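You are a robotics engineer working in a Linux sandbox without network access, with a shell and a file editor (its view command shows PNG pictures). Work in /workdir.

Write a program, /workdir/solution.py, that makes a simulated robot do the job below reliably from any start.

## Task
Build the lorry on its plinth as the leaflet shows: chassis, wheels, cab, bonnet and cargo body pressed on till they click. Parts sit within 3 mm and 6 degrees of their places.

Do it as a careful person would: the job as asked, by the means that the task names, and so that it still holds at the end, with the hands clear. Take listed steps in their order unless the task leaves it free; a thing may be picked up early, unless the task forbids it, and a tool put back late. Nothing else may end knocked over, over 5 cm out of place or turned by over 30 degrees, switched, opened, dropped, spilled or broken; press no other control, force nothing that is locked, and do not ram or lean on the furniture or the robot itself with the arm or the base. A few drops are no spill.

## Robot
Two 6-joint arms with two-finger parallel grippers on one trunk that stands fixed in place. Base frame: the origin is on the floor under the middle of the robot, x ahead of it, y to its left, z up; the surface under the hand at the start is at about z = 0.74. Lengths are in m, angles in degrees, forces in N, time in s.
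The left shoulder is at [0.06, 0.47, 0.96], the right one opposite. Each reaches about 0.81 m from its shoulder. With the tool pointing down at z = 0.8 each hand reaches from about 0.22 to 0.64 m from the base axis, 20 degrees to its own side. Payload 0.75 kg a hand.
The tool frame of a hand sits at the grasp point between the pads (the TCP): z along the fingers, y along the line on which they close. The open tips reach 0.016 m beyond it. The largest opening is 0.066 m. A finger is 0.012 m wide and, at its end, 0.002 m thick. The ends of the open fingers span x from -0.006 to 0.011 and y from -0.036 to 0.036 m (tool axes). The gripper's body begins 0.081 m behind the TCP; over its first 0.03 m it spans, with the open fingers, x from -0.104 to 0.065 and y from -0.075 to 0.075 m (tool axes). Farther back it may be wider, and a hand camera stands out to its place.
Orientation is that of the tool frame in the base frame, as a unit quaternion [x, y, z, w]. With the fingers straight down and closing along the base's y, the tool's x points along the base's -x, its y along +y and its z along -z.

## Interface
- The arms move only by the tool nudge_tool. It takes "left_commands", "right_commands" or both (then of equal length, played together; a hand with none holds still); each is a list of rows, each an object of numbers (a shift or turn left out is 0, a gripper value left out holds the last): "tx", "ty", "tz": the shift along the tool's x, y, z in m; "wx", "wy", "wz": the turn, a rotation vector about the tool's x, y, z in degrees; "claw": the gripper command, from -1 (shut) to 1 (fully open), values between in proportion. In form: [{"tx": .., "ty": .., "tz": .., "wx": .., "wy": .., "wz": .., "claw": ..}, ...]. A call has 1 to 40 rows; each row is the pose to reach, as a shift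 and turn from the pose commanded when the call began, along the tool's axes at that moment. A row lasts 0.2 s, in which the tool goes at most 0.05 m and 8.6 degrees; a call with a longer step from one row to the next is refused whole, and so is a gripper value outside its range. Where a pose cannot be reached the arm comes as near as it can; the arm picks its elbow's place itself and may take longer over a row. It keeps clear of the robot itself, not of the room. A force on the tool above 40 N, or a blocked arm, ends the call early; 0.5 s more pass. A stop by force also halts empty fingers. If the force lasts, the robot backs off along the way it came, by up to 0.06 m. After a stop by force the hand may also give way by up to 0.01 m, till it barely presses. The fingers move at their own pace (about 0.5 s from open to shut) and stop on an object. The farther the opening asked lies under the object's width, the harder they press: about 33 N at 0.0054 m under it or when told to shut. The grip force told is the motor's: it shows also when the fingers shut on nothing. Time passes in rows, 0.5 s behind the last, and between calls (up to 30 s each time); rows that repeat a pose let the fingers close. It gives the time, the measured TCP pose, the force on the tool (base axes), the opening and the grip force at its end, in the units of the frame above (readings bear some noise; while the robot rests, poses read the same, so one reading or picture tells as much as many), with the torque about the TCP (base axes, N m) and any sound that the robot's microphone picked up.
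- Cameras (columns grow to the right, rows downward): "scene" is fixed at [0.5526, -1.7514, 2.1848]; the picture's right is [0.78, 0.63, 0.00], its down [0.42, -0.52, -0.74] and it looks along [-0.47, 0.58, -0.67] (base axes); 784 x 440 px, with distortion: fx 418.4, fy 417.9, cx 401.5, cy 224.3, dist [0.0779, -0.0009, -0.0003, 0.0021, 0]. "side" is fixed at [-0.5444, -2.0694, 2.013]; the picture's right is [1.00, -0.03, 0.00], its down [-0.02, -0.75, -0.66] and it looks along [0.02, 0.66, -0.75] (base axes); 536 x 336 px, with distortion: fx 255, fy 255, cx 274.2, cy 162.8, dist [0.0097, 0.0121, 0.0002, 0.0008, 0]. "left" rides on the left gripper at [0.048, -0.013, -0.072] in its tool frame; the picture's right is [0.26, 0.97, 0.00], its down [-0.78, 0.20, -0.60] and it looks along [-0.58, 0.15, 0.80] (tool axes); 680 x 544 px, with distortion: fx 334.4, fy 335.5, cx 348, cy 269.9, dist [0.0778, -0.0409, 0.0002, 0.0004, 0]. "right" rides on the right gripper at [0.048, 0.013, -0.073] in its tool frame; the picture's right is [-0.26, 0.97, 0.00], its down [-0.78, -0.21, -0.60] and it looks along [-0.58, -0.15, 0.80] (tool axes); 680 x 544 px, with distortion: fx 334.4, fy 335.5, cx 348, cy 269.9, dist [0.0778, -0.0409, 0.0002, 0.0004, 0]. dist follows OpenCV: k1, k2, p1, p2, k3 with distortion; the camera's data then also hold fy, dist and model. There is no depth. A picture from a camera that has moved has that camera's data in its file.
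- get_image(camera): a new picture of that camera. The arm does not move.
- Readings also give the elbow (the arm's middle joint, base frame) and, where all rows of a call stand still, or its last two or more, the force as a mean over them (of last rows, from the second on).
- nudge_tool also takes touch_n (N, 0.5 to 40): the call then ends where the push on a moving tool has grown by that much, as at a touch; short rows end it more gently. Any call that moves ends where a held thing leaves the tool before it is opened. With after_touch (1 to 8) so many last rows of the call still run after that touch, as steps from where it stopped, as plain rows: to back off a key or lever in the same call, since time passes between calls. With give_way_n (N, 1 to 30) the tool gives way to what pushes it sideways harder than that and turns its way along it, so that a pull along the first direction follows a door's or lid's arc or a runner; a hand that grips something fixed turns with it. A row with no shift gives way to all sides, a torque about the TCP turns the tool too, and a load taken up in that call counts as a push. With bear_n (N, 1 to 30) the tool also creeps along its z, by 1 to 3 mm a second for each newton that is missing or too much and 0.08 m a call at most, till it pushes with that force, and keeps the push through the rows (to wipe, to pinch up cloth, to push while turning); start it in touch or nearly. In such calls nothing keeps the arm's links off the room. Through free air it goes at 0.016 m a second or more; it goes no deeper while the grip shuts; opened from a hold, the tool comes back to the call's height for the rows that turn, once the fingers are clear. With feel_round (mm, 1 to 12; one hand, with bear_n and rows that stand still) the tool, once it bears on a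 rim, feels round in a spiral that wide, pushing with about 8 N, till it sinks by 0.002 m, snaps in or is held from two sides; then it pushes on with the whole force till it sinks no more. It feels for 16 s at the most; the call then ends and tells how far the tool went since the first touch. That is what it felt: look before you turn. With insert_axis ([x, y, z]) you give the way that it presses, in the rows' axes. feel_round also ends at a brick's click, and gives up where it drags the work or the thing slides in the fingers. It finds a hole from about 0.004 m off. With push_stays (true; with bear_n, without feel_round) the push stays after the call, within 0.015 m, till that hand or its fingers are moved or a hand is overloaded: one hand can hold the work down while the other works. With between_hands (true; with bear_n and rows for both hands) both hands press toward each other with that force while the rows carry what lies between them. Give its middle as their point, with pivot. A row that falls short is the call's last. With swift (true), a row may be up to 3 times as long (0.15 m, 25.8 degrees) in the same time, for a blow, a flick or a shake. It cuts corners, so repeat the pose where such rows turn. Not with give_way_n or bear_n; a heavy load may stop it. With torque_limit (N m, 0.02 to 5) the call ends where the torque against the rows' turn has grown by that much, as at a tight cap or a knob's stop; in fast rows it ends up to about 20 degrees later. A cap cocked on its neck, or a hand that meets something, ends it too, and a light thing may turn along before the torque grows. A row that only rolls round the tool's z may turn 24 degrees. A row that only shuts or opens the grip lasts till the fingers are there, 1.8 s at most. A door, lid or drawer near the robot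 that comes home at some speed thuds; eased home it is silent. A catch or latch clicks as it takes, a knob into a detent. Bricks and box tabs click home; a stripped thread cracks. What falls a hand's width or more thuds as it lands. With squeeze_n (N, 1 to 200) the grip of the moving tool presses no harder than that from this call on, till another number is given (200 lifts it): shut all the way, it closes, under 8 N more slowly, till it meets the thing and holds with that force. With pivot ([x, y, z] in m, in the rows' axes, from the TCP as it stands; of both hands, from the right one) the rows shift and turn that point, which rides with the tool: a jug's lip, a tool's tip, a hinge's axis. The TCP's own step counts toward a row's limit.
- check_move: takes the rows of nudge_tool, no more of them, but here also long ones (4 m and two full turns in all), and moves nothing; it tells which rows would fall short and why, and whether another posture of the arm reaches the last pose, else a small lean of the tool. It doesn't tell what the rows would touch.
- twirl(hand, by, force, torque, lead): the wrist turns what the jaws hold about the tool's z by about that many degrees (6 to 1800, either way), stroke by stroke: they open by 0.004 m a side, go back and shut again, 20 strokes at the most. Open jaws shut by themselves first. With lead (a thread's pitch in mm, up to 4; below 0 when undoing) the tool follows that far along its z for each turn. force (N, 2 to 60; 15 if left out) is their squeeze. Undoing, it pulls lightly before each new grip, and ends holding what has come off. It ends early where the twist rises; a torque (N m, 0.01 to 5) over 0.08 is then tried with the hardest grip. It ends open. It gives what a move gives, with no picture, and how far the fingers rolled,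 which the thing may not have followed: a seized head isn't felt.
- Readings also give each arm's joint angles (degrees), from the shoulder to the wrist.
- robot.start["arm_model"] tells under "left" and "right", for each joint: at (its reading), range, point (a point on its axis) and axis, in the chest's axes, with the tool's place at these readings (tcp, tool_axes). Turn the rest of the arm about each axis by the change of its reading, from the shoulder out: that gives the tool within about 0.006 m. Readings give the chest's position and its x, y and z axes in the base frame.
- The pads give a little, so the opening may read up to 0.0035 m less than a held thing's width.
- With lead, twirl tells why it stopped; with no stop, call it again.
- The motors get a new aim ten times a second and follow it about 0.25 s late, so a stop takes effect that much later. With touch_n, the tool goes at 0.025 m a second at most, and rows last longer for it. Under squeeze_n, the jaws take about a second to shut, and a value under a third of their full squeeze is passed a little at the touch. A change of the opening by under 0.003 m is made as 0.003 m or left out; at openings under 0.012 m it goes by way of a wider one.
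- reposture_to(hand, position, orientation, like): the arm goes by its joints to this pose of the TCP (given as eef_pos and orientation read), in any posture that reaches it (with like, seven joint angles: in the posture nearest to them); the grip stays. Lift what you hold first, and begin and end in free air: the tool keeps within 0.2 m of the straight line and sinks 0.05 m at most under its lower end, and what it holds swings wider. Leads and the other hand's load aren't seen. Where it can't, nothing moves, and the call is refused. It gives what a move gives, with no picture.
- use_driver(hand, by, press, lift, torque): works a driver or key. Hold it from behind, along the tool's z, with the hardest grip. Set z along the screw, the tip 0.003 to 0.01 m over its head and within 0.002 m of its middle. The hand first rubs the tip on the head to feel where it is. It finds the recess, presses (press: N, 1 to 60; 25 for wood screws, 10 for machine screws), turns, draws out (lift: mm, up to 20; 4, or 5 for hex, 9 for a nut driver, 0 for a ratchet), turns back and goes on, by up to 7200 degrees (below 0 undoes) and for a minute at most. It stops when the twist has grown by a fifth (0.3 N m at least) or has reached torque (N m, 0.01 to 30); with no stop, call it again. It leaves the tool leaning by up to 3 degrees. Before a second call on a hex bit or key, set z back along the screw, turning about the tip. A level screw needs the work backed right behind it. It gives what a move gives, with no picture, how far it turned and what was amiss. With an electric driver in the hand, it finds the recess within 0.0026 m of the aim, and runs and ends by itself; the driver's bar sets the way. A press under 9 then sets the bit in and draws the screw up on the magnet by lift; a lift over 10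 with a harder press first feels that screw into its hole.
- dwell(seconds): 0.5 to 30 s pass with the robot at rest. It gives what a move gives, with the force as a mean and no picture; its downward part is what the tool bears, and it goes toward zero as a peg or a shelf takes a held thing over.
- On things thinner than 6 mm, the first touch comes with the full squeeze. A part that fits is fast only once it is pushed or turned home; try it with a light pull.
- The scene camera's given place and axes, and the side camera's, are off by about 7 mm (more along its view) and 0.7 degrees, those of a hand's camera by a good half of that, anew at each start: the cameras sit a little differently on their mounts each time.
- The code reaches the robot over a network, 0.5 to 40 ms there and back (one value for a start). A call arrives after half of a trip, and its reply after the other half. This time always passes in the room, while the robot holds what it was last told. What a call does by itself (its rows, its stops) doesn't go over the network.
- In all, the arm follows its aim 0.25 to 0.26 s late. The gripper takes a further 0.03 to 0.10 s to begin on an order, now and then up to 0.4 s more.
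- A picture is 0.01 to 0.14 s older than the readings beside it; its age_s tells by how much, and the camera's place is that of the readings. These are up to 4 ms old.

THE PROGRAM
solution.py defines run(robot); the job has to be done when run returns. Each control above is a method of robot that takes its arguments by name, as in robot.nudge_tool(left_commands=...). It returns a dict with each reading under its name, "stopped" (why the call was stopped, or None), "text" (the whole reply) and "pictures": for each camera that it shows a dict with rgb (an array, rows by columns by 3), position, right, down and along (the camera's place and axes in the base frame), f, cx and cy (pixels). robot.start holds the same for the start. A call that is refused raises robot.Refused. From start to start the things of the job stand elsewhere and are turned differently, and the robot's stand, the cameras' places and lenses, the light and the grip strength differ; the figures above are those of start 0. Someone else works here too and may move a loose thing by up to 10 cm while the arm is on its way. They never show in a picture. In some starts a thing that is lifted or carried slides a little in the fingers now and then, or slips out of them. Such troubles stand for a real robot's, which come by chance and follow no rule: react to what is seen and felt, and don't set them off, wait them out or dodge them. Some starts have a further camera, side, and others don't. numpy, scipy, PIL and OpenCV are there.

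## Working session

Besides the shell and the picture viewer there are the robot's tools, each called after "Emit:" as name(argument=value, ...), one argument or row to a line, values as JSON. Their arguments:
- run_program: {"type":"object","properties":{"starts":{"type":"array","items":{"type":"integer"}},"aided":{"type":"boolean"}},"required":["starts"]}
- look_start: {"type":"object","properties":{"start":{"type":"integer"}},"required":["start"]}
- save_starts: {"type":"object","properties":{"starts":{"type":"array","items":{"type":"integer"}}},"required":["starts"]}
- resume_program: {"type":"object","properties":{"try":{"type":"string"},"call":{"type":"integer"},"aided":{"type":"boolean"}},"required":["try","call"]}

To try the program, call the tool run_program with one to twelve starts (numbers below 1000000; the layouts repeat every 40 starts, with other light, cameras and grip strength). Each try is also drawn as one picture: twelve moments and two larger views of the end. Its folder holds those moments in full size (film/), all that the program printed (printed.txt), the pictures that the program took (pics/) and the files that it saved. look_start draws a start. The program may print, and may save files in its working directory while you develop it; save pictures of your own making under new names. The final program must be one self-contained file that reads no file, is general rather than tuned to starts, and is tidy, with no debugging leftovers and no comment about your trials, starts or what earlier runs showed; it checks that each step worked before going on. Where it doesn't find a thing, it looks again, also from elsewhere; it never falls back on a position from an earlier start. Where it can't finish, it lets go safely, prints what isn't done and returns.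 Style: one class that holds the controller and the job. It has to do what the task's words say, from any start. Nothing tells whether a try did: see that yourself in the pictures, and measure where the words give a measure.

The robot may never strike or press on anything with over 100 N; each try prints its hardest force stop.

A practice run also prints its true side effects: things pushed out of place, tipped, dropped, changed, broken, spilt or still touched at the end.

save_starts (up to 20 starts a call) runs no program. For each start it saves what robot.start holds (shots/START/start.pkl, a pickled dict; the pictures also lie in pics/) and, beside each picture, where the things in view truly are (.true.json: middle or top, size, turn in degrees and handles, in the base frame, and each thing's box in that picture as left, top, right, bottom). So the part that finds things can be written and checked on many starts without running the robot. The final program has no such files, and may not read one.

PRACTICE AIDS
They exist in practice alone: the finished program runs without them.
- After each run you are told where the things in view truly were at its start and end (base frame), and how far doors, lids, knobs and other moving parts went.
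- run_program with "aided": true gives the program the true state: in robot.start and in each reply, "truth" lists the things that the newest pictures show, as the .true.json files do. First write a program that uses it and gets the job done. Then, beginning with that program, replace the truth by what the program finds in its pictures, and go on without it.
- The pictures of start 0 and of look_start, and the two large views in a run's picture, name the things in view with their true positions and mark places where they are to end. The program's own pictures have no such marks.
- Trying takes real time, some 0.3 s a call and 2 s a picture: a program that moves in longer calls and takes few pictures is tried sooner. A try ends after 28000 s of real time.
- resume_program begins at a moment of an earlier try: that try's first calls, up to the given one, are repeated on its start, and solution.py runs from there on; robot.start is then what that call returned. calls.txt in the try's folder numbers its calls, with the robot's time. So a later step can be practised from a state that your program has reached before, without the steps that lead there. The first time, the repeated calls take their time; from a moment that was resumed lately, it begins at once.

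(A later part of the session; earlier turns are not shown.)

```bash
cd /workdir; wc -l src/*.py; sed -n 125,260p /tmp/e7.py
```

```text
   175 src/a_geo.py
   153 src/b_parts.py
   156 src/c_see.py
   175 src/d_arm.py
   300 src/e_state.py
   249 src/f_find.py
   281 src/g_move.py
   198 src/h_plan.py
   565 src/i_job.py
  2252 total
sub('i_job.py','''            body.found = body.sure = body.score > 0.35
            self.fail('the ' + body.kind + ' is not seated')''','''            body.found = body.sure = body.score > 0.35
            body.refused = body.found
            self.fail('the ' + body.kind + ' is not seated')''')
sub('e_state.py','''found=False, hidden=False, sure=False, fitted=False, clicked=False, score=0.0, seen=0, shunned=0.0, home=None)''','''found=False, hidden=False, sure=False, fitted=False, clicked=False, refused=False,
                      score=0.0, seen=0, shunned=0.0, home=None)''')
sub('i_job.py','''        self.open_to(arm, self.widest(arm, body, pose(sink) @ target(0), grasp.width, 0.012))
''','''        self.open_freely(arm, self.widest(arm, body, pose(sink) @ target(0), grasp.width, 0.012))
''')
sub('i_job.py','.min() > 0.002 * share:','.min() > 0.001 + 0.001 * share:')
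sub('f_find.py','self.open_to(arm, FULL_OPENING)','self.open_freely(arm, FULL_OPENING)')
sub('g_move.py','self.open_to(arm, FULL_OPENING)','self.open_freely(arm, FULL_OPENING)')
sub('h_plan.py','''        self.follow(arm, ways[int(np.argmax(gaps))], 0.3, learn=False)
''','''        self.follow(arm, ways[int(np.argmax(gaps))], 0.3, learn=False)

    def open_freely(self, arm, width):
        """Opens or shuts an empty hand, drawing it back first where the fingers lack room."""
        for _ in range(2):
            if self.room(arm, arm.q[None], width, self.obstacles())[0] < 0.005:
                self.back_off(arm)
        self.open_to(arm, width)
''')
sub('i_job.py','''            self.tag = f'{index} {body.kind}'
''','''            self.tag = f'{index} {body.kind}'
            self.persist(lambda: self.tow(self.station(index)), lambda: self.station(index) is None, 2)
''')
between('i_job.py','        for slab, move in ((self.plinth','        self.persist(self.recover','''        mat = self.mats[1]
        for slab, action in ((self.plinth, self.push_back), (mat, lambda: self.shove(mat, mat.home))):
            self.persist(action, lambda: self.at_home(slab) or gap(slab.T, slab.home)[0] < 0.012, 3)
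            undone += [] if self.at_home(slab, 0.048) else ['putting back the ' + slab.kind]
''')
between('i_job.py','    def at_home','    def assemble','''    @staticmethod
    def at_home(slab, within=0.03):
        return np.linalg.norm(gap(slab.home, slab.T)[:3]) < within

''')
between('e_state.py','REGRASP_COST, HANDOVER_COST','# Views of one spot','''REGRASP_COST, HANDOVER_COST, EASY_MEETING, AWKWARD = 7, 3, 4, 5
# The plinth is towed before the cab covers the chassis, no nearer than the seats allow. Before earlier steps, and then:
# how far the left wrist may have to stretch for the tank, and how far the plinth may come forward of the mats.
LAST_TOW, NEAREST_STATION, STRETCHES, OVERHANGS = 7, 0.38, (0.675, 0.578), (0.08, 0.133)
# Pushing it back: the bumper's edge, the fingers' edge and opening, and how far it can go sideways for each metre.
BUMPER, FINGER_EDGE, PUSHING_WIDTH, SIDEWAYS = (-0.144, 0, 0.0228), np.array([0.0105, 0, 0.0057]), 0.06, 0.13
''')
sub('e_state.py','''# In newtons: the squeeze on a mat's edges, the drag of a slab per metre of thickness, and the downward push in towing.
SQUEEZE, DRAG, BEARING = 17, 1400, 6
''','''# In newtons: the squeeze on a mat's edges, the drag of a mat and of the plinth, and the downward push in towing.
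SQUEEZE, DRAGS, BEARING = 17, (7.5, 14), 8
''')
```

```bash
cd /workdir; cat src/i_job.py
```

```text
    # ------------------------------------------------------------ pressing and sliding

    def touch(self, arm, T, normal, opening=0.0):
        """Brings the fingertips to just before a surface, where T would touch it."""
        self.open_freely(arm, opening)
        self.travel(arm, self.joints(arm, pose(normal * 0.006 + Z * LIFT) @ T))
        before = self.where(self.plinth)
        self.observe([arm], WIDE_FIT)
        T = self.where(self.plinth) @ inverse(before) @ T
        self.settle(arm, pose(normal * 0.005) @ T, 0.001)
        self.observe([arm])
        self.settle(arm, pose(normal * 0.001) @ T, 0.001)

    def withdraw(self, arm, normal):
        self.relax(arm)
        self.follow(arm, self.line(arm, pose(normal * 0.005) @ self.tool(arm)), 0.3, learn=False)
        self.follow(arm, self.line(arm, pose(Z * LIFT) @ self.tool(arm)), 0.4)

    def best_poke(self, arms, points, normal):
        """The handiest arm and pose to press on one of some (point, cost) pairs; None if there is none."""
        options = [(cost + extra, arm, T) for arm in arms for point, extra in points
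                   for cost, T in [self.fingertip_pose(arm, point, normal)] if np.isfinite(cost)]
        return min(options, key=lambda option: option[0])[1:] if options else None

    def poke(self, arms, points, normal, forces):
        """Presses with the fingertips on one of some (point, cost) pairs; returns the arm, still pressing."""
        for arm in arms:
            if len(arms) > 1 or arm.adrift:
                self.park(arm)
        arm, T = self.best_poke(arms, points, normal) or self.fail('no way to press')
        self.touch(arm, T, normal)
        self.push(arm, -normal, TIP_CORNERS.mean(0), forces)
        return arm

    def bracing(self, index):
        """Where the chassis, or else the plinth, can be held down so that a wheel's push shifts neither."""
        wheel = np.array(STEPS[index][1]) / 1000
        spots = [(apply(self.where(self.parts[0]), (x, 0, 0.024)), x, 0) for x in (-0.118, -0.065, 0.028, 0.08, 0.104)]
        spots += [(apply(self.plinth.T, (x, -0.058 * np.sign(wheel[1]), 0.0117)), x, 2.5)
                  for x in (-0.14, -0.055, -0.025, 0.005, 0.04, 0.135)]
        return [(point, cost + 12 * abs(x - wheel[0])) for point, x, cost in spots]

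    def riders(self, slab):
        """A slab with all that stands on it."""
        loose = [part for part in self.parts if part.found and part.parent is None]
        return [slab] + [part for part in self.parts if self.rides(part, slab)] + [
            part for part in loose if (np.abs(apply(inverse(slab.T), self.middle(part))[:2]) < slab.form.high[:2]).all()]

    def slides_freely(self, slab, goal):
        rim = slab.form.points[(slab.form.solid == 0) & (slab.form.points[:, 2] < 0.001) & (slab.form.lottery < 0.2)]
        way = np.array([slab.T @ step(gap(slab.T, goal) * share) for share in np.linspace(0, 1, 6)])
        gaps = clearance([self.platform] + self.items(self.riders(slab)), way, rim + Z * 0.005, 0.0, 0.013)
        return gaps.min() > gaps[0] - 0.003

    def slide(self, slab, goal, hands):
        """Slides a slab to a pose with hands that hold or touch it: (arm, tool pose in its axes, steady force) each."""
        start, motion, riders = slab.T, gap(slab.T, goal), self.riders(slab)
        shares = np.linspace(0, 1, int(np.linalg.norm(motion[:3]) / 0.005) + 4)
        way = start @ np.array([step(motion * share) for share in shares])
        drag, slab.sure = unit(goal[:3, 3] - start[:3, 3]) * DRAGS[slab is self.plinth] / len(hands), False
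        try:
            for poses, press, pull in ((way[:1], 0.5, 0), (way[:1], 1, 0.5), (way[1:], 1, 1), (way[-1:], 0.5, 0.3)):
                self.drive([(arm, self.track(arm, self.joints(arm, poses @ hold), 9, force * press + drag * pull)[0])
                            for arm, hold, force in hands])
        finally:
            moved = np.mean([gap(start, self.tool(arm) @ inverse(hold)) for arm, hold, _ in hands], 0)
            for body in riders:
                if body.parent is None:
                    body.T = start @ step(moved * [1, 1, 0, 0, 0, 1]) @ inverse(start) @ body.T
            self.note('slid', gap(goal, slab.T))

    def shove(self, mat, goal):
        """Slides a mat to a pose, held by its edges between the fingertips of both hands."""
        self.make_way(None)
        riders, half, best = self.riders(mat), mat.form.highs[0], (np.inf, None)
        normals = [mat.T[:3, 1] * arm.side for arm in self.arms]
        for x in (0, 0.03, -0.03, -0.06, 0.06, -0.1, -0.14):
            if x * x / half[1] < best[0] - 2.5:
                costs, tools = zip(*[self.fingertip_pose(
                    arm, apply(mat.T, (x, half[1] * arm.side, half[2] * 0.58)), normal, riders, goal @ inverse(mat.T))
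                    for arm, normal in zip(self.arms, normals)])
                best = min(best, (sum(costs) + x * x / half[1], tools), key=lambda option: option[0])
        holds = [inverse(mat.T) @ T for T in best[1] or self.fail('no way to take hold of the ' + mat.kind)]
        for arm, hold, normal in zip(self.arms, holds, normals):
            self.touch(arm, mat.T @ hold, normal)
        self.slide(mat, goal, [(arm, hold, -normal * SQUEEZE) for arm, hold, normal in zip(self.arms, holds, normals)])
        for arm, normal in zip(self.arms, normals):
            self.withdraw(arm, normal)
        self.make_way(None)
        self.find_slab(mat, riders)

    def tow(self, goal):
        """Drags the plinth to a pose by the middle of its chassis, bearing down a little lest that spring off."""
        plinth, chassis, ends = self.plinth, self.parts[0], []
        for plinth.T in (goal, plinth.T):
            ends.append(self.both_ratings(chassis, self.where(chassis), Z * LIFT, PICK_PLAY))
        grasp = self.best_grasp(chassis, *ends)
        arm = grasp.arm if np.isfinite(grasp.cost) else self.fail('no way to tow the plinth')
        self.note(f'tow {arm.name} {grasp.cost:.1f}', gap(plinth.T, goal))
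        self.make_way(arm)
        self.shake(plinth, *SLIDE / 5)
        self.clasp(chassis, grasp)
        try:
            self.slide(plinth, goal, [(arm, inverse(plinth.T) @ self.tool(arm), -Z * BEARING)])
            self.relax(arm, -Z * BEARING / 2)
        finally:
            self.release(arm, chassis)
        self.find_slab(plinth)
        self.note('found', gap(goal, plinth.T))
        self.press_again()

    def push_back(self):
        """Pushes the plinth toward where it came from, with the open fingertips against the lorry's bumper."""
        plinth, motion = self.plinth, gap(self.plinth.T, self.plinth.home)
        veer = np.clip(motion[5], -motion[0], motion[0])
        aside = np.clip(motion[1], *motion[0] * (veer / 2 + np.array([-SIDEWAYS, SIDEWAYS])))
        goal, normal = plinth.T @ step(np.array([motion[0], aside, 0, 0, 0, veer])), -plinth.T[:3, 0]
        tools = np.array([self.where(self.parts[0]) @ pose(BUMPER, turn(Y, -lean) @ turn(X, 180)) @ pose(-FINGER_EDGE)
                          for lean in (4, 9, 14)])
        costs = np.array([np.maximum(*[self.awkwardness(arm, T @ tools, Z * LIFT) for T in (np.eye(4), goal @ inverse(plinth.T))])
                          - 300 * self.room(arm, self.joints(arm, pose(normal * 0.006) @ tools), PUSHING_WIDTH, self.obstacles())
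                          for arm in self.arms])
        a, k = np.unravel_index(costs.argmin(), costs.shape)
        arm, hold = self.arms[a] if np.isfinite(costs[a, k]) else self.fail('no way to push'), inverse(plinth.T) @ tools[k]
        self.note(f'push back {arm.name} {np.round(costs, 1).tolist()}', gap(plinth.T, goal))
        self.make_way(arm)
        self.touch(arm, plinth.T @ hold, normal, PUSHING_WIDTH)
        self.slide(plinth, goal, [(arm, hold, -Z * 2)])
        self.withdraw(arm, normal)
        self.find_slab(plinth)
        self.note('found', gap(goal, plinth.T))

    def find_slab(self, slab, riders=()):
        """Finds the plinth or a mat again after it has moved, and takes the loose things on it along."""
        arm, start, loose = self.free_arm(slab.T[:3, 3]), slab.T, [body for body in riders[1:] if body.parent is None]
        for body in loose:
            body.hidden = True
        slab.sure = False
        for along, turned in SPOT_VIEWS:
            if not self.face(arm, slab.T[:3, 3], sights_along(np.array(along) * [1, arm.side, 1], 0.36), turned):
                continue
            if slab.sure:
                self.observe([arm], WIDE_FIT)
                break
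            self.doubt(slab, (15, 15, 0.1), (0.02, 0.02, 5))
            views = self.observe([arm], WIDEST_FIT)
            if slab.score < GOOD_FIT:
                slab.T = self.match_slab(views[0], slab, PAINTS[slab.form.paints[0]], start[:3, 3], 0.12)
                self.doubt(slab, (15, 15, 0.1), (0.02, 0.02, 5))
                self.observe([arm], WIDEST_FIT, [slab])
            slab.sure = slab.score > GOOD_FIT - 0.05
        for body in loose:
            body.T, body.hidden = slab.T @ inverse(start) @ body.T, False
            self.doubt(body, (2, 2, 1), (1, 1, 3))
        self.park(arm)

    # ------------------------------------------------------------ handling parts

    def carrier(self, index):
        return self.parts[CARRIERS[index]] if index else self.plinth

    def place(self, index):
        """Where a part belongs, reckoned from the body that carries it."""
        nominal = [pose(np.array(place) / 1000, turn(X, angle)) for _, place, angle, _ in STEPS] + [np.eye(4)]
        return self.where(self.carrier(index)) @ inverse(nominal[CARRIERS[index]]) @ nominal[index]

    def misfit(self, index):
        """How far a part is from its place: sideways, in height and in degrees."""
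        body = self.parts[index]
        place, middle = self.place(index), pose(centre(body.form))
        errors = np.array([gap(place @ twin @ middle, self.where(body) @ middle) for twin in body.form.grasps.twins])
        errors[:, 5] *= body.kind not in ROUND
        error = errors[np.linalg.norm(errors[:, 3:], axis=1).argmin()]
        return np.linalg.norm(error[:2]), error[2], np.degrees(np.linalg.norm(error[3:]))

    def widest(self, arm, body, T, width, play):
        """The widest opening, up to some play, with which the fingers clear all but a part on their way to T."""
        q, others = self.joints(arm, T @ pose(np.outer([0, 0.012, 0.025, HOVER], -Z))), self.limbs(self.other(arm))
        for share in (1, 0.7, 0.5, 0.35, 0.2):
            opening = opening_for(width, play * share)
            if self.room(arm, q, opening, self.obstacles([body] * (share < 0.6)) + others).min() > 0.001 + 0.001 * share:
                break
        return opening

    def make_way(self, worker):
        """Parks the arms, but for the one that is about to work."""
        for arm in self.arms:
            if arm is not worker or arm.adrift:
                self.park(arm)

    def clasp(self, body, grasp):
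        """Closes a hand on a part that lies somewhere, is fitted or is held out by the other hand."""
        arm, body.T, giver = grasp.arm, body.T @ grasp.start, self.other(grasp.arm)
        sink = Z * 0.001 * (np.ptp(np.vstack(body.form.corners) @ body.T[2, :3]) < 0.008 and not giver.held)

        def target(back):
            return pose(-sink) @ self.where(body) @ grasp.tool @ pose(-Z * back)

        self.open_freely(arm, self.widest(arm, body, pose(sink) @ target(0), grasp.width, 0.012))
        self.travel(arm, self.joints(arm, target(HOVER)))
        if giver.held:
            self.fade(arm, 60)
            self.observe([giver, arm], WIDEST_FIT)
        elif not body.fitted:
            self.doubt(body, (3, 3, 1), (2, 2, 4))
        for back, schedule, least in ((0.02, WIDE_FIT, 0.27), (0, FINE_FIT, 0.24), (0, FINE_FIT, 0.12)):
            expected, body.score = self.middle(body), 0.35
            self.observe([arm] + [giver] * bool(giver.held), schedule)
            if body.score < least or np.linalg.norm(self.middle(body) - expected) > 0.012:
                body.found = body.sure = bool(giver.held) or body.fitted
                self.plinth.sure &= not body.fitted
                self.fail('the ' + body.kind + ' is not where it was')
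            self.settle(arm, target(back), 0.0015)
        self.open_to(arm, 0)
        if abs(arm.width - grasp.width + 0.0012) > min(0.004, 0.55 * grasp.width):
            body.sure = False
            self.open_to(arm, opening_for(grasp.width, 0.004))
            self.fail('the fingers missed the ' + body.kind)
        arm.grip = grasp.width

    def seize(self, body, grasp):
        self.clasp(body, grasp)
        self.attach(body, grasp.arm)
        body.T = inverse(grasp.tool @ inverse(step(gap(inverse(body.T), grasp.tool) * [1, 0, 1, 0, 1, 0])))

    def release(self, arm, body):
        self.open_to(arm, self.widest(arm, body, self.tool(arm), arm.grip, 0.006))
        self.follow(arm, self.line(arm, self.tool(arm) @ pose(-Z * HOVER)), 0.4)

    def hand_over(self, body, grasp):
        """Passes a part to the other hand, which takes it by the given grasp."""
        giver = self.other(grasp.arm)
        cost, T = self.meeting(body, giver, inverse(body.T), grasp.start @ grasp.tool)
        self.travel(giver, self.joints(giver, T) if np.isfinite(cost) else self.fail('the hands cannot meet'))
        self.inspect([giver])
        second = (grasp.start @ grasp.tool)[None]
        if np.isinf(self.crowding(inverse(body.T), giver.grip - 0.002, second, np.array([grasp.width - 0.002]))):
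            self.fail('the ' + body.kind + ' sits badly in the fingers')
        self.seize(body, grasp)
        self.doubt(body, 1, 2)
        self.release(giver, body)
        self.inspect([grasp.arm, giver])
        self.park(giver)

    def holding(self, arm):
        return arm.width > max(arm.grip - 0.006, 0.3 * arm.grip)

    def inspect(self, eyes, share=1.0):
        """Looks how the part sits in the first of some hands after it may have slipped, and where the plinth is."""
        arm, body = eyes[0], eyes[0].held
        if not self.holding(arm):
            raise RuntimeError('the ' + body.kind + ' has slipped out')
        self.shake(body, *SLIP * share / 4)
        self.shake(self.plinth, *SLIDE * share / 10)
        self.fade(arm, 10 * share)
        self.observe(eyes, WIDE_FIT, [body, self.plinth])

    def check_grip(self, arm, poses):
        """Makes sure that the hand can take these poses."""
        q = self.joints(arm, np.array(poses))
        if joint_room(q).min() < -3 or self.room(arm, q, arm.width, self.obstacles([arm.held])).min() < -0.0025:
            raise RuntimeError('the ' + arm.held.kind + ' sits badly in the fingers')

    def let_go(self, eyes, parent):
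        body = eyes[0].held
        self.attach(body, parent)
        self.release(eyes[0], body)
        self.doubt(body, 1.5, 2)
        self.observe(eyes, FINE_FIT, [body])

    def set_down(self, arm, stop):
< truncated lines 273-291 >
... heights = -(turns[:, 2] @ (np.vstack(form.corners) - centre(form)).T).min(1)
        stops = np.array([pose(spot + np.outer(heights, Z), turns) @ pose(-centre(form)) for spot in self.free_spots(body)])
        costs = self.awkwardness(arm, stops @ inverse(body.T), Z * LIFT) - 60 * (turns[:, 2] @ ups.T).max(1) - turns[:, 2, 2]
        stops = stops.reshape(-1, 4, 4)[np.argsort(costs.ravel())[:min(np.isfinite(costs).sum(), 400)]]
        gaps = [self.room(arm, self.joints(arm, stops @ inverse(body.T) @ pose(-Z * back)), opening_for(arm.grip, 0.002),
                          self.obstacles([body])) for back in (0, 0.02, HOVER)]
        clear = np.flatnonzero(np.min(gaps, 0) > 0.001)
        if not len(clear):
            raise RuntimeError('no place to put the ' + body.kind)
        self.set_down(arm, stops[clear[0]])

    # ------------------------------------------------------------ the job

    def lower(self, index, arm, twin):
        """Takes the held part down onto its pegs or into its slot; returns the arms that watch it."""
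        body, depth = arm.held, STEPS[index][3] / 1000
        slack = 0.002 * (index in CLICKS)

        def target(level):
            return self.place(index) @ pose(Z * level) @ twin @ inverse(body.T)

        def height():
            return apply(inverse(self.place(index)), self.where(body)[:3, 3])[2]

        hovers = self.joints(arm, pose(np.outer([0, 0.01, 0.025, 0.045, 0.06], Z)) @ target(depth + 0.015))
        gaps = self.room(arm, hovers, arm.width, self.obstacles([body]), 0.006, body)
        self.travel(arm, hovers[np.argmax(gaps - (joint_room(hovers) < -2))])
        self.inspect([arm])
        eyes = self.watch(arm, self.carrier(index), target(0))
        self.inspect(eyes, 0.5)
        if self.plinth.score < 0.35:
            self.plinth.sure = False
            raise RuntimeError('the plinth is not where it was')
        for enough in (slack + 0.0025, slack + 0.0035, depth - 0.003):
            self.check_grip(arm, [target(level) for level in (0, depth / 2, depth)])
            self.settle(arm, target(depth + 0.004), 0.001)
            self.observe(eyes)
            self.note('before', gap(self.place(index) @ twin, self.where(body)))
            self.settle(arm, target(depth + 0.004), 0.0015)
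            for level, entry in ((0.01, depth), (slack, 0.006)) if depth > 0.03 else ((slack, depth),):
                self.creep(arm, target(level), body.T[:3, 3], -self.place(index)[:3, 2], entry - level)
                self.inspect(eyes, 0.5)
                self.note('crept', gap(self.place(index) @ twin, self.where(body)))
                if height() > level + 0.006:
                    break
            if height() < enough:
                return eyes
            way = self.place(index)[:3, 2] * (depth + 0.007 - height())
            self.follow(arm, self.line(arm, pose(way) @ self.tool(arm)), 0.2, learn=False)
            self.inspect(eyes)
        raise RuntimeError('the ' + body.kind + ' does not go down')

    def press_home(self, index, eyes=()):
        """Presses a part on till it clicks: in the grip of the first of some hands, or else with a fingertip."""
        body, up = self.parts[index], self.place(index)[:3, 2]
        arms, helper = self.arms, None
        if body.kind == 'wheel':
            arms = eyes[:1] or [self.left if up[1] > 0 else self.right]
            eyes, helper = eyes[:1], self.other(arms[0])
            if not eyes:
                self.park(arms[0])
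            self.poke([helper], self.bracing(index), Z, BRACE_FORCES)
        snaps = self.snaps
        if eyes:
            self.push(eyes[0], -up, body.T[:3, 3], CLICK_FORCES[:-2])
            self.relax(eyes[0], -up * 4)
            self.inspect(eyes)
            self.let_go(eyes, self.carrier(index))
        else:
            points = [(apply(self.where(body), (x / 1000, 0, z / 1000)), 2 * k) for k, (x, z) in enumerate(CLICKS[index])]
            arm = self.poke(arms, points, up, CLICK_FORCES)
            self.withdraw(arm, up)
            self.shake(body, 1, 1)
            self.shake(self.plinth, *SLIDE / 5)
            self.observe([arm], WIDE_FIT, [self.plinth])
        body.clicked |= self.snaps > snaps
        if helper:
            self.withdraw(helper, Z)
            self.park(helper)

    def press_again(self):
        """Presses clicked parts on again, the chassis and the newest first, while one is known to have sprung off."""
        clicked = [index for index in sorted(CLICKS) if self.parts[index].clicked]
        for index in clicked[:1] + clicked[:0:-1]:
            if self.snaps - self.pops < len(clicked):
                self.note(f'again {index}')
                self.persist(lambda: self.press_home(index), lambda: self.snaps - self.pops >= len(clicked), 1)
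        self.pops = self.snaps - len(clicked)

    def insert(self, index, grasp):
        arm, body = grasp.arm, self.parts[index]
        eyes = self.lower(index, arm, grasp.end)
        central = index in CLICKS and np.linalg.norm(apply(inverse(body.T), PINCH_POINT)[:2]) < 0.012
        if central and (body.kind != 'wheel' or self.best_poke([self.other(arm)], self.bracing(index), Z)):
            self.press_home(index, eyes)
        else:
            self.let_go(eyes, self.carrier(index))

    def seated(self, index, slack=0.0):
        aside, height, angle = self.misfit(index)
        return self.parts[index].score > 0.25 and aside < 0.0022 and abs(height) < 0.002 + slack and angle < 4.5

    def confirm(self, index):
        """Checks a part that was let go at its place, from more sides if it looks wrong, and gets its click."""
        body, slack = self.parts[index], 0.004 * (index in CLICKS)
        for attempt in range(3):
            self.press_again()
            if not body.clicked and not self.seated(index, slack):
                if self.plinth.score < GOOD_FIT:
                    self.find_slab(self.plinth)
                self.doubt(body, 3, 5)
                self.look_round(self.middle(body), 0.2)
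            if attempt == 2 or not slack or body.clicked or not self.seated(index, slack):
                break
            self.press_home(index)
        self.note(f'result {np.round(np.array(self.misfit(index)) * [1e3, 1e3, 1], 1)} score {body.score:.2f} click {body.clicked}')
        if not body.clicked and not self.seated(index, -slack / 4):
            body.found = body.sure = body.score > 0.35
            body.refused = body.found
            self.fail('the ' + body.kind + ' is not seated')
        body.T, body.fitted = inverse(self.where(body.parent)) @ self.place(index), True
        self.doubt(body, 0.4, (0.6, 0.6, 1))

    def station(self, index):
        """Where to tow the plinth before a step, so that it is in reach but well on the table; None if it may stay."""
        def stretch(T):
            return np.linalg.norm(apply(T, X * 0.085)[:2] - [0.06, 0.47])

        here, home, last = self.plinth.T, self.plinth.home, index == LAST_TOW
        if not 0 < index <= LAST_TOW or stretch(here) < STRETCHES[last] and (here[0, 3] > NEAREST_STATION - 0.01 or not last):
            return None
        x = max(self.table[1][0, 3] - OVERHANGS[last], NEAREST_STATION)
        stations = [pose((x, home[1, 3] + aside, TABLE), turn(Z, yaw)) for aside in np.arange(-3, 9) * 0.005 for yaw in (-4, 0, 4)
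                    if np.hypot(max(x - home[0, 3], 0), abs(aside) - SIDEWAYS * max(home[0, 3] - x, 0)) < 0.028]
        stations.sort(key=lambda T: max(stretch(T), STRETCHES[last] - 0.015) + 0.1 * abs(T[1, 3] - home[1, 3]) + 0.05 * abs(T[1, 0]))
        station = next((T for T in stations if self.slides_freely(self.plinth, T)), here)
        return station if np.linalg.norm(apply(station, X * 0.085) - apply(here, X * 0.085)) > 0.008 else None

    def draw_mat(self, parts):
        """Draws the right mat nearer if one of these parts lies on it out of reach; tells whether it did."""
        mat = self.mats[1]

        def reach(body, shift):
            grasps = body.form.grasps
            tools = pose(shift) @ body.T @ grasps.twins @ grasps.tools[:, None]
            return min((self.awkwardness(arm, tools, Z * LIFT).min(1) + grasps.costs).min() for arm in self.arms)

        parts = [body for body in self.riders(mat)[1:] if any(body is part for part in parts)]
        for shift in np.outer([0, 0.04, 0.06, 0.08], -X):
            parts = [body for body in parts if reach(body, shift) > AWKWARD - 1]
            if not parts:
                break
        goal = pose(shift) @ mat.T
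        if shift.any() and goal[0, 3] > mat.home[0, 3] - 0.1 and self.slides_freely(mat, goal):
            self.shove(mat, goal)
            return True
        return False

    def dislodge(self, body):
        """Pushes a part that no hand can grasp to where it lies more freely."""
        T, middle, options = self.where(body), self.middle(body), []
        points, others = apply(T, body.form.points[body.form.lottery < 0.25]), self.obstacles([body])
        middle[2] = min(middle[2], points[:, 2].min() + 0.008)
        for way in about(Z, np.arange(0, 360, 30)) @ X:
            point = middle + way * (cast([(body.form, T)], middle - way * 0.2, way[None]).t[0] - 0.2)
            gaps = clearance(others, pose(np.outer(np.arange(7), way) / 100 + Z * 0.004), points, 0.0, 0.002)
            for count in (3, 6):
                shift = pose(way * count / 100)
                goal = apply(shift, middle)
                if np.isfinite(point).all() and gaps[:count + 1].min() > gaps[0] - 0.002 and goal[0] > self.table[1][0, 3] - 0.17:
                    costs = [rating.costs.min() for rating in self.both_ratings(body, shift @ T, Z * LIFT, PICK_PLAY)]
                    options.append((min(*costs, 10 + 20 * np.hypot(goal[0] - 0.35, abs(goal[1]) - 0.3)), point, way, shift))
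        for _, point, way, shift in sorted(options, key=lambda option: option[0]):
            for arm in self.arms[::1 if point[1] > 0 else -1]:
                cost, tool = self.fingertip_pose(arm, point, -way, [body], shift)
                if np.isfinite(cost):
                    self.make_way(arm)
                    self.touch(arm, tool, -way)
                    body.T, body.found, body.sure = shift @ body.T, False, False
                    self.follow(arm, self.line(arm, shift @ self.tool(arm)), 0.2, learn=False)
                    return self.withdraw(arm, -way)
        self.fail('no way to grasp the ' + body.kind)

    def fit(self, index):
        """One go at a step: it ends with the part fitted, or lying better for the next go."""
        body = self.parts[index]
        if not self.plinth.sure:
            self.find_slab(self.plinth)
        if not body.sure:
            self.locate(body)
        if self.seated(index, 0.004 * (index in CLICKS)) and not body.refused:
            self.attach(body, self.carrier(index))
            return self.confirm(index)
        goal = self.place(index)
        out = goal[:3, 2] * (STEPS[index][3] / 1000 + 0.015)
        lift = out if self.misfit(index)[0] < 0.008 else Z * LIFT
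        starts, ends = self.both_ratings(body, self.where(body), lift, PICK_PLAY), self.both_ratings(body, goal, out, DROP_PLAY)
        grasp = self.plan(body, starts, ends)
        self.note(f'plan {grasp.arm.name} {grasp.cost:.1f} regrasp {grasp.stop is not None} hands {bool(grasp.onward) + bool(grasp.onward and grasp.onward.onward)}', gap(np.eye(4), grasp.tool))
        if not np.isfinite(grasp.cost):
            body.sure = False
            if all(np.isinf(rating.costs).all() for rating in ends):
                self.fail('the place of the ' + body.kind + ' is out of reach')
            return self.draw_mat([body]) or self.dislodge(body)
        self.make_way(grasp.arm)
        alike = np.linalg.norm(body.form.grasps.tools - grasp.tool, axis=(1, 2)) < 0.45
        body.shunned, body.clicked, body.refused = body.shunned + 0.7 * alike, False, False
        self.seize(body, grasp)
        self.follow(grasp.arm, self.line(grasp.arm, pose(lift) @ self.tool(grasp.arm)), 0.4)
        while grasp.onward:
            grasp = grasp.onward
            self.hand_over(body, grasp)
        if grasp.stop is not None:
            return self.set_down(grasp.arm, grasp.stop @ grasp.end)
        self.insert(index, grasp)
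        self.confirm(index)

    def recover(self):
        """After a setback: frees the hands, puts down what they hold and takes them out of the way."""
        for arm in self.arms:
            if arm.held and not self.holding(arm):
                arm.held.found = arm.held.sure = False
                self.attach(arm.held, None)
            if np.abs(arm.q - PARK).max() > 4:
                with suppress(RuntimeError):
                    self.relax(arm)
                    self.back_off(arm)
        for arm in sorted(self.arms, key=lambda arm: bool(arm.held)):
            self.park(arm)
            if arm.held:
                self.set_aside(arm)
                self.park(arm)

    def attempt(self, action):
        """Tells whether an action went without a setback."""
        try:
            action()
        except (RuntimeError, ValueError, self.robot.Refused) as setback:
            self.setback(setback)
            return False
        return True

    def persist(self, action, done, goes):
        """Repeats an action, recovering from its setbacks, until it is done or the goes are used up."""
        for _ in range(goes):
            if done() or not (self.attempt(action) or any(self.attempt(self.recover) for _ in range(3))):
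                break
        return done()

    def at_home(self, slab):
        error = gap(slab.home, slab.T)
        return np.linalg.norm(error[:3]) < 0.025 and abs(error[5]) < np.radians(12)

    def assemble(self):
        """Goes through the leaflet's steps for as long as they work."""
        self.persist(lambda: self.draw_mat(self.parts), lambda: False, 1)
        for index, body in enumerate(self.parts):
            if self.skips(index):
                continue
            self.tag = f'{index} {body.kind}'
            if not self.persist(lambda: self.fit(index), lambda: body.fitted, 8):
                break
        self.tag = 'end'

    def build(self):
        """The whole job; prints what is left undone."""
        if not self.persist(self.survey, lambda: self.plinth and self.plinth.home is not None, 2):
            return print('Not done: the plinth and the parts were not found.')
        self.assemble()
        undone = [f'step {index + 1} ({body.kind})' for index, body in enumerate(self.parts) if not body.fitted]
        for slab, move in ((self.plinth, self.tow), (self.mats[1], self.shove)):
            if not self.persist(lambda: move(slab, slab.home), lambda: self.at_home(slab), 3):
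                undone.append('putting back the ' + slab.kind)
        self.persist(self.recover, lambda: False, 1)
        print('Not done: ' + ', '.join(undone) if undone else 'The lorry is built.')
```

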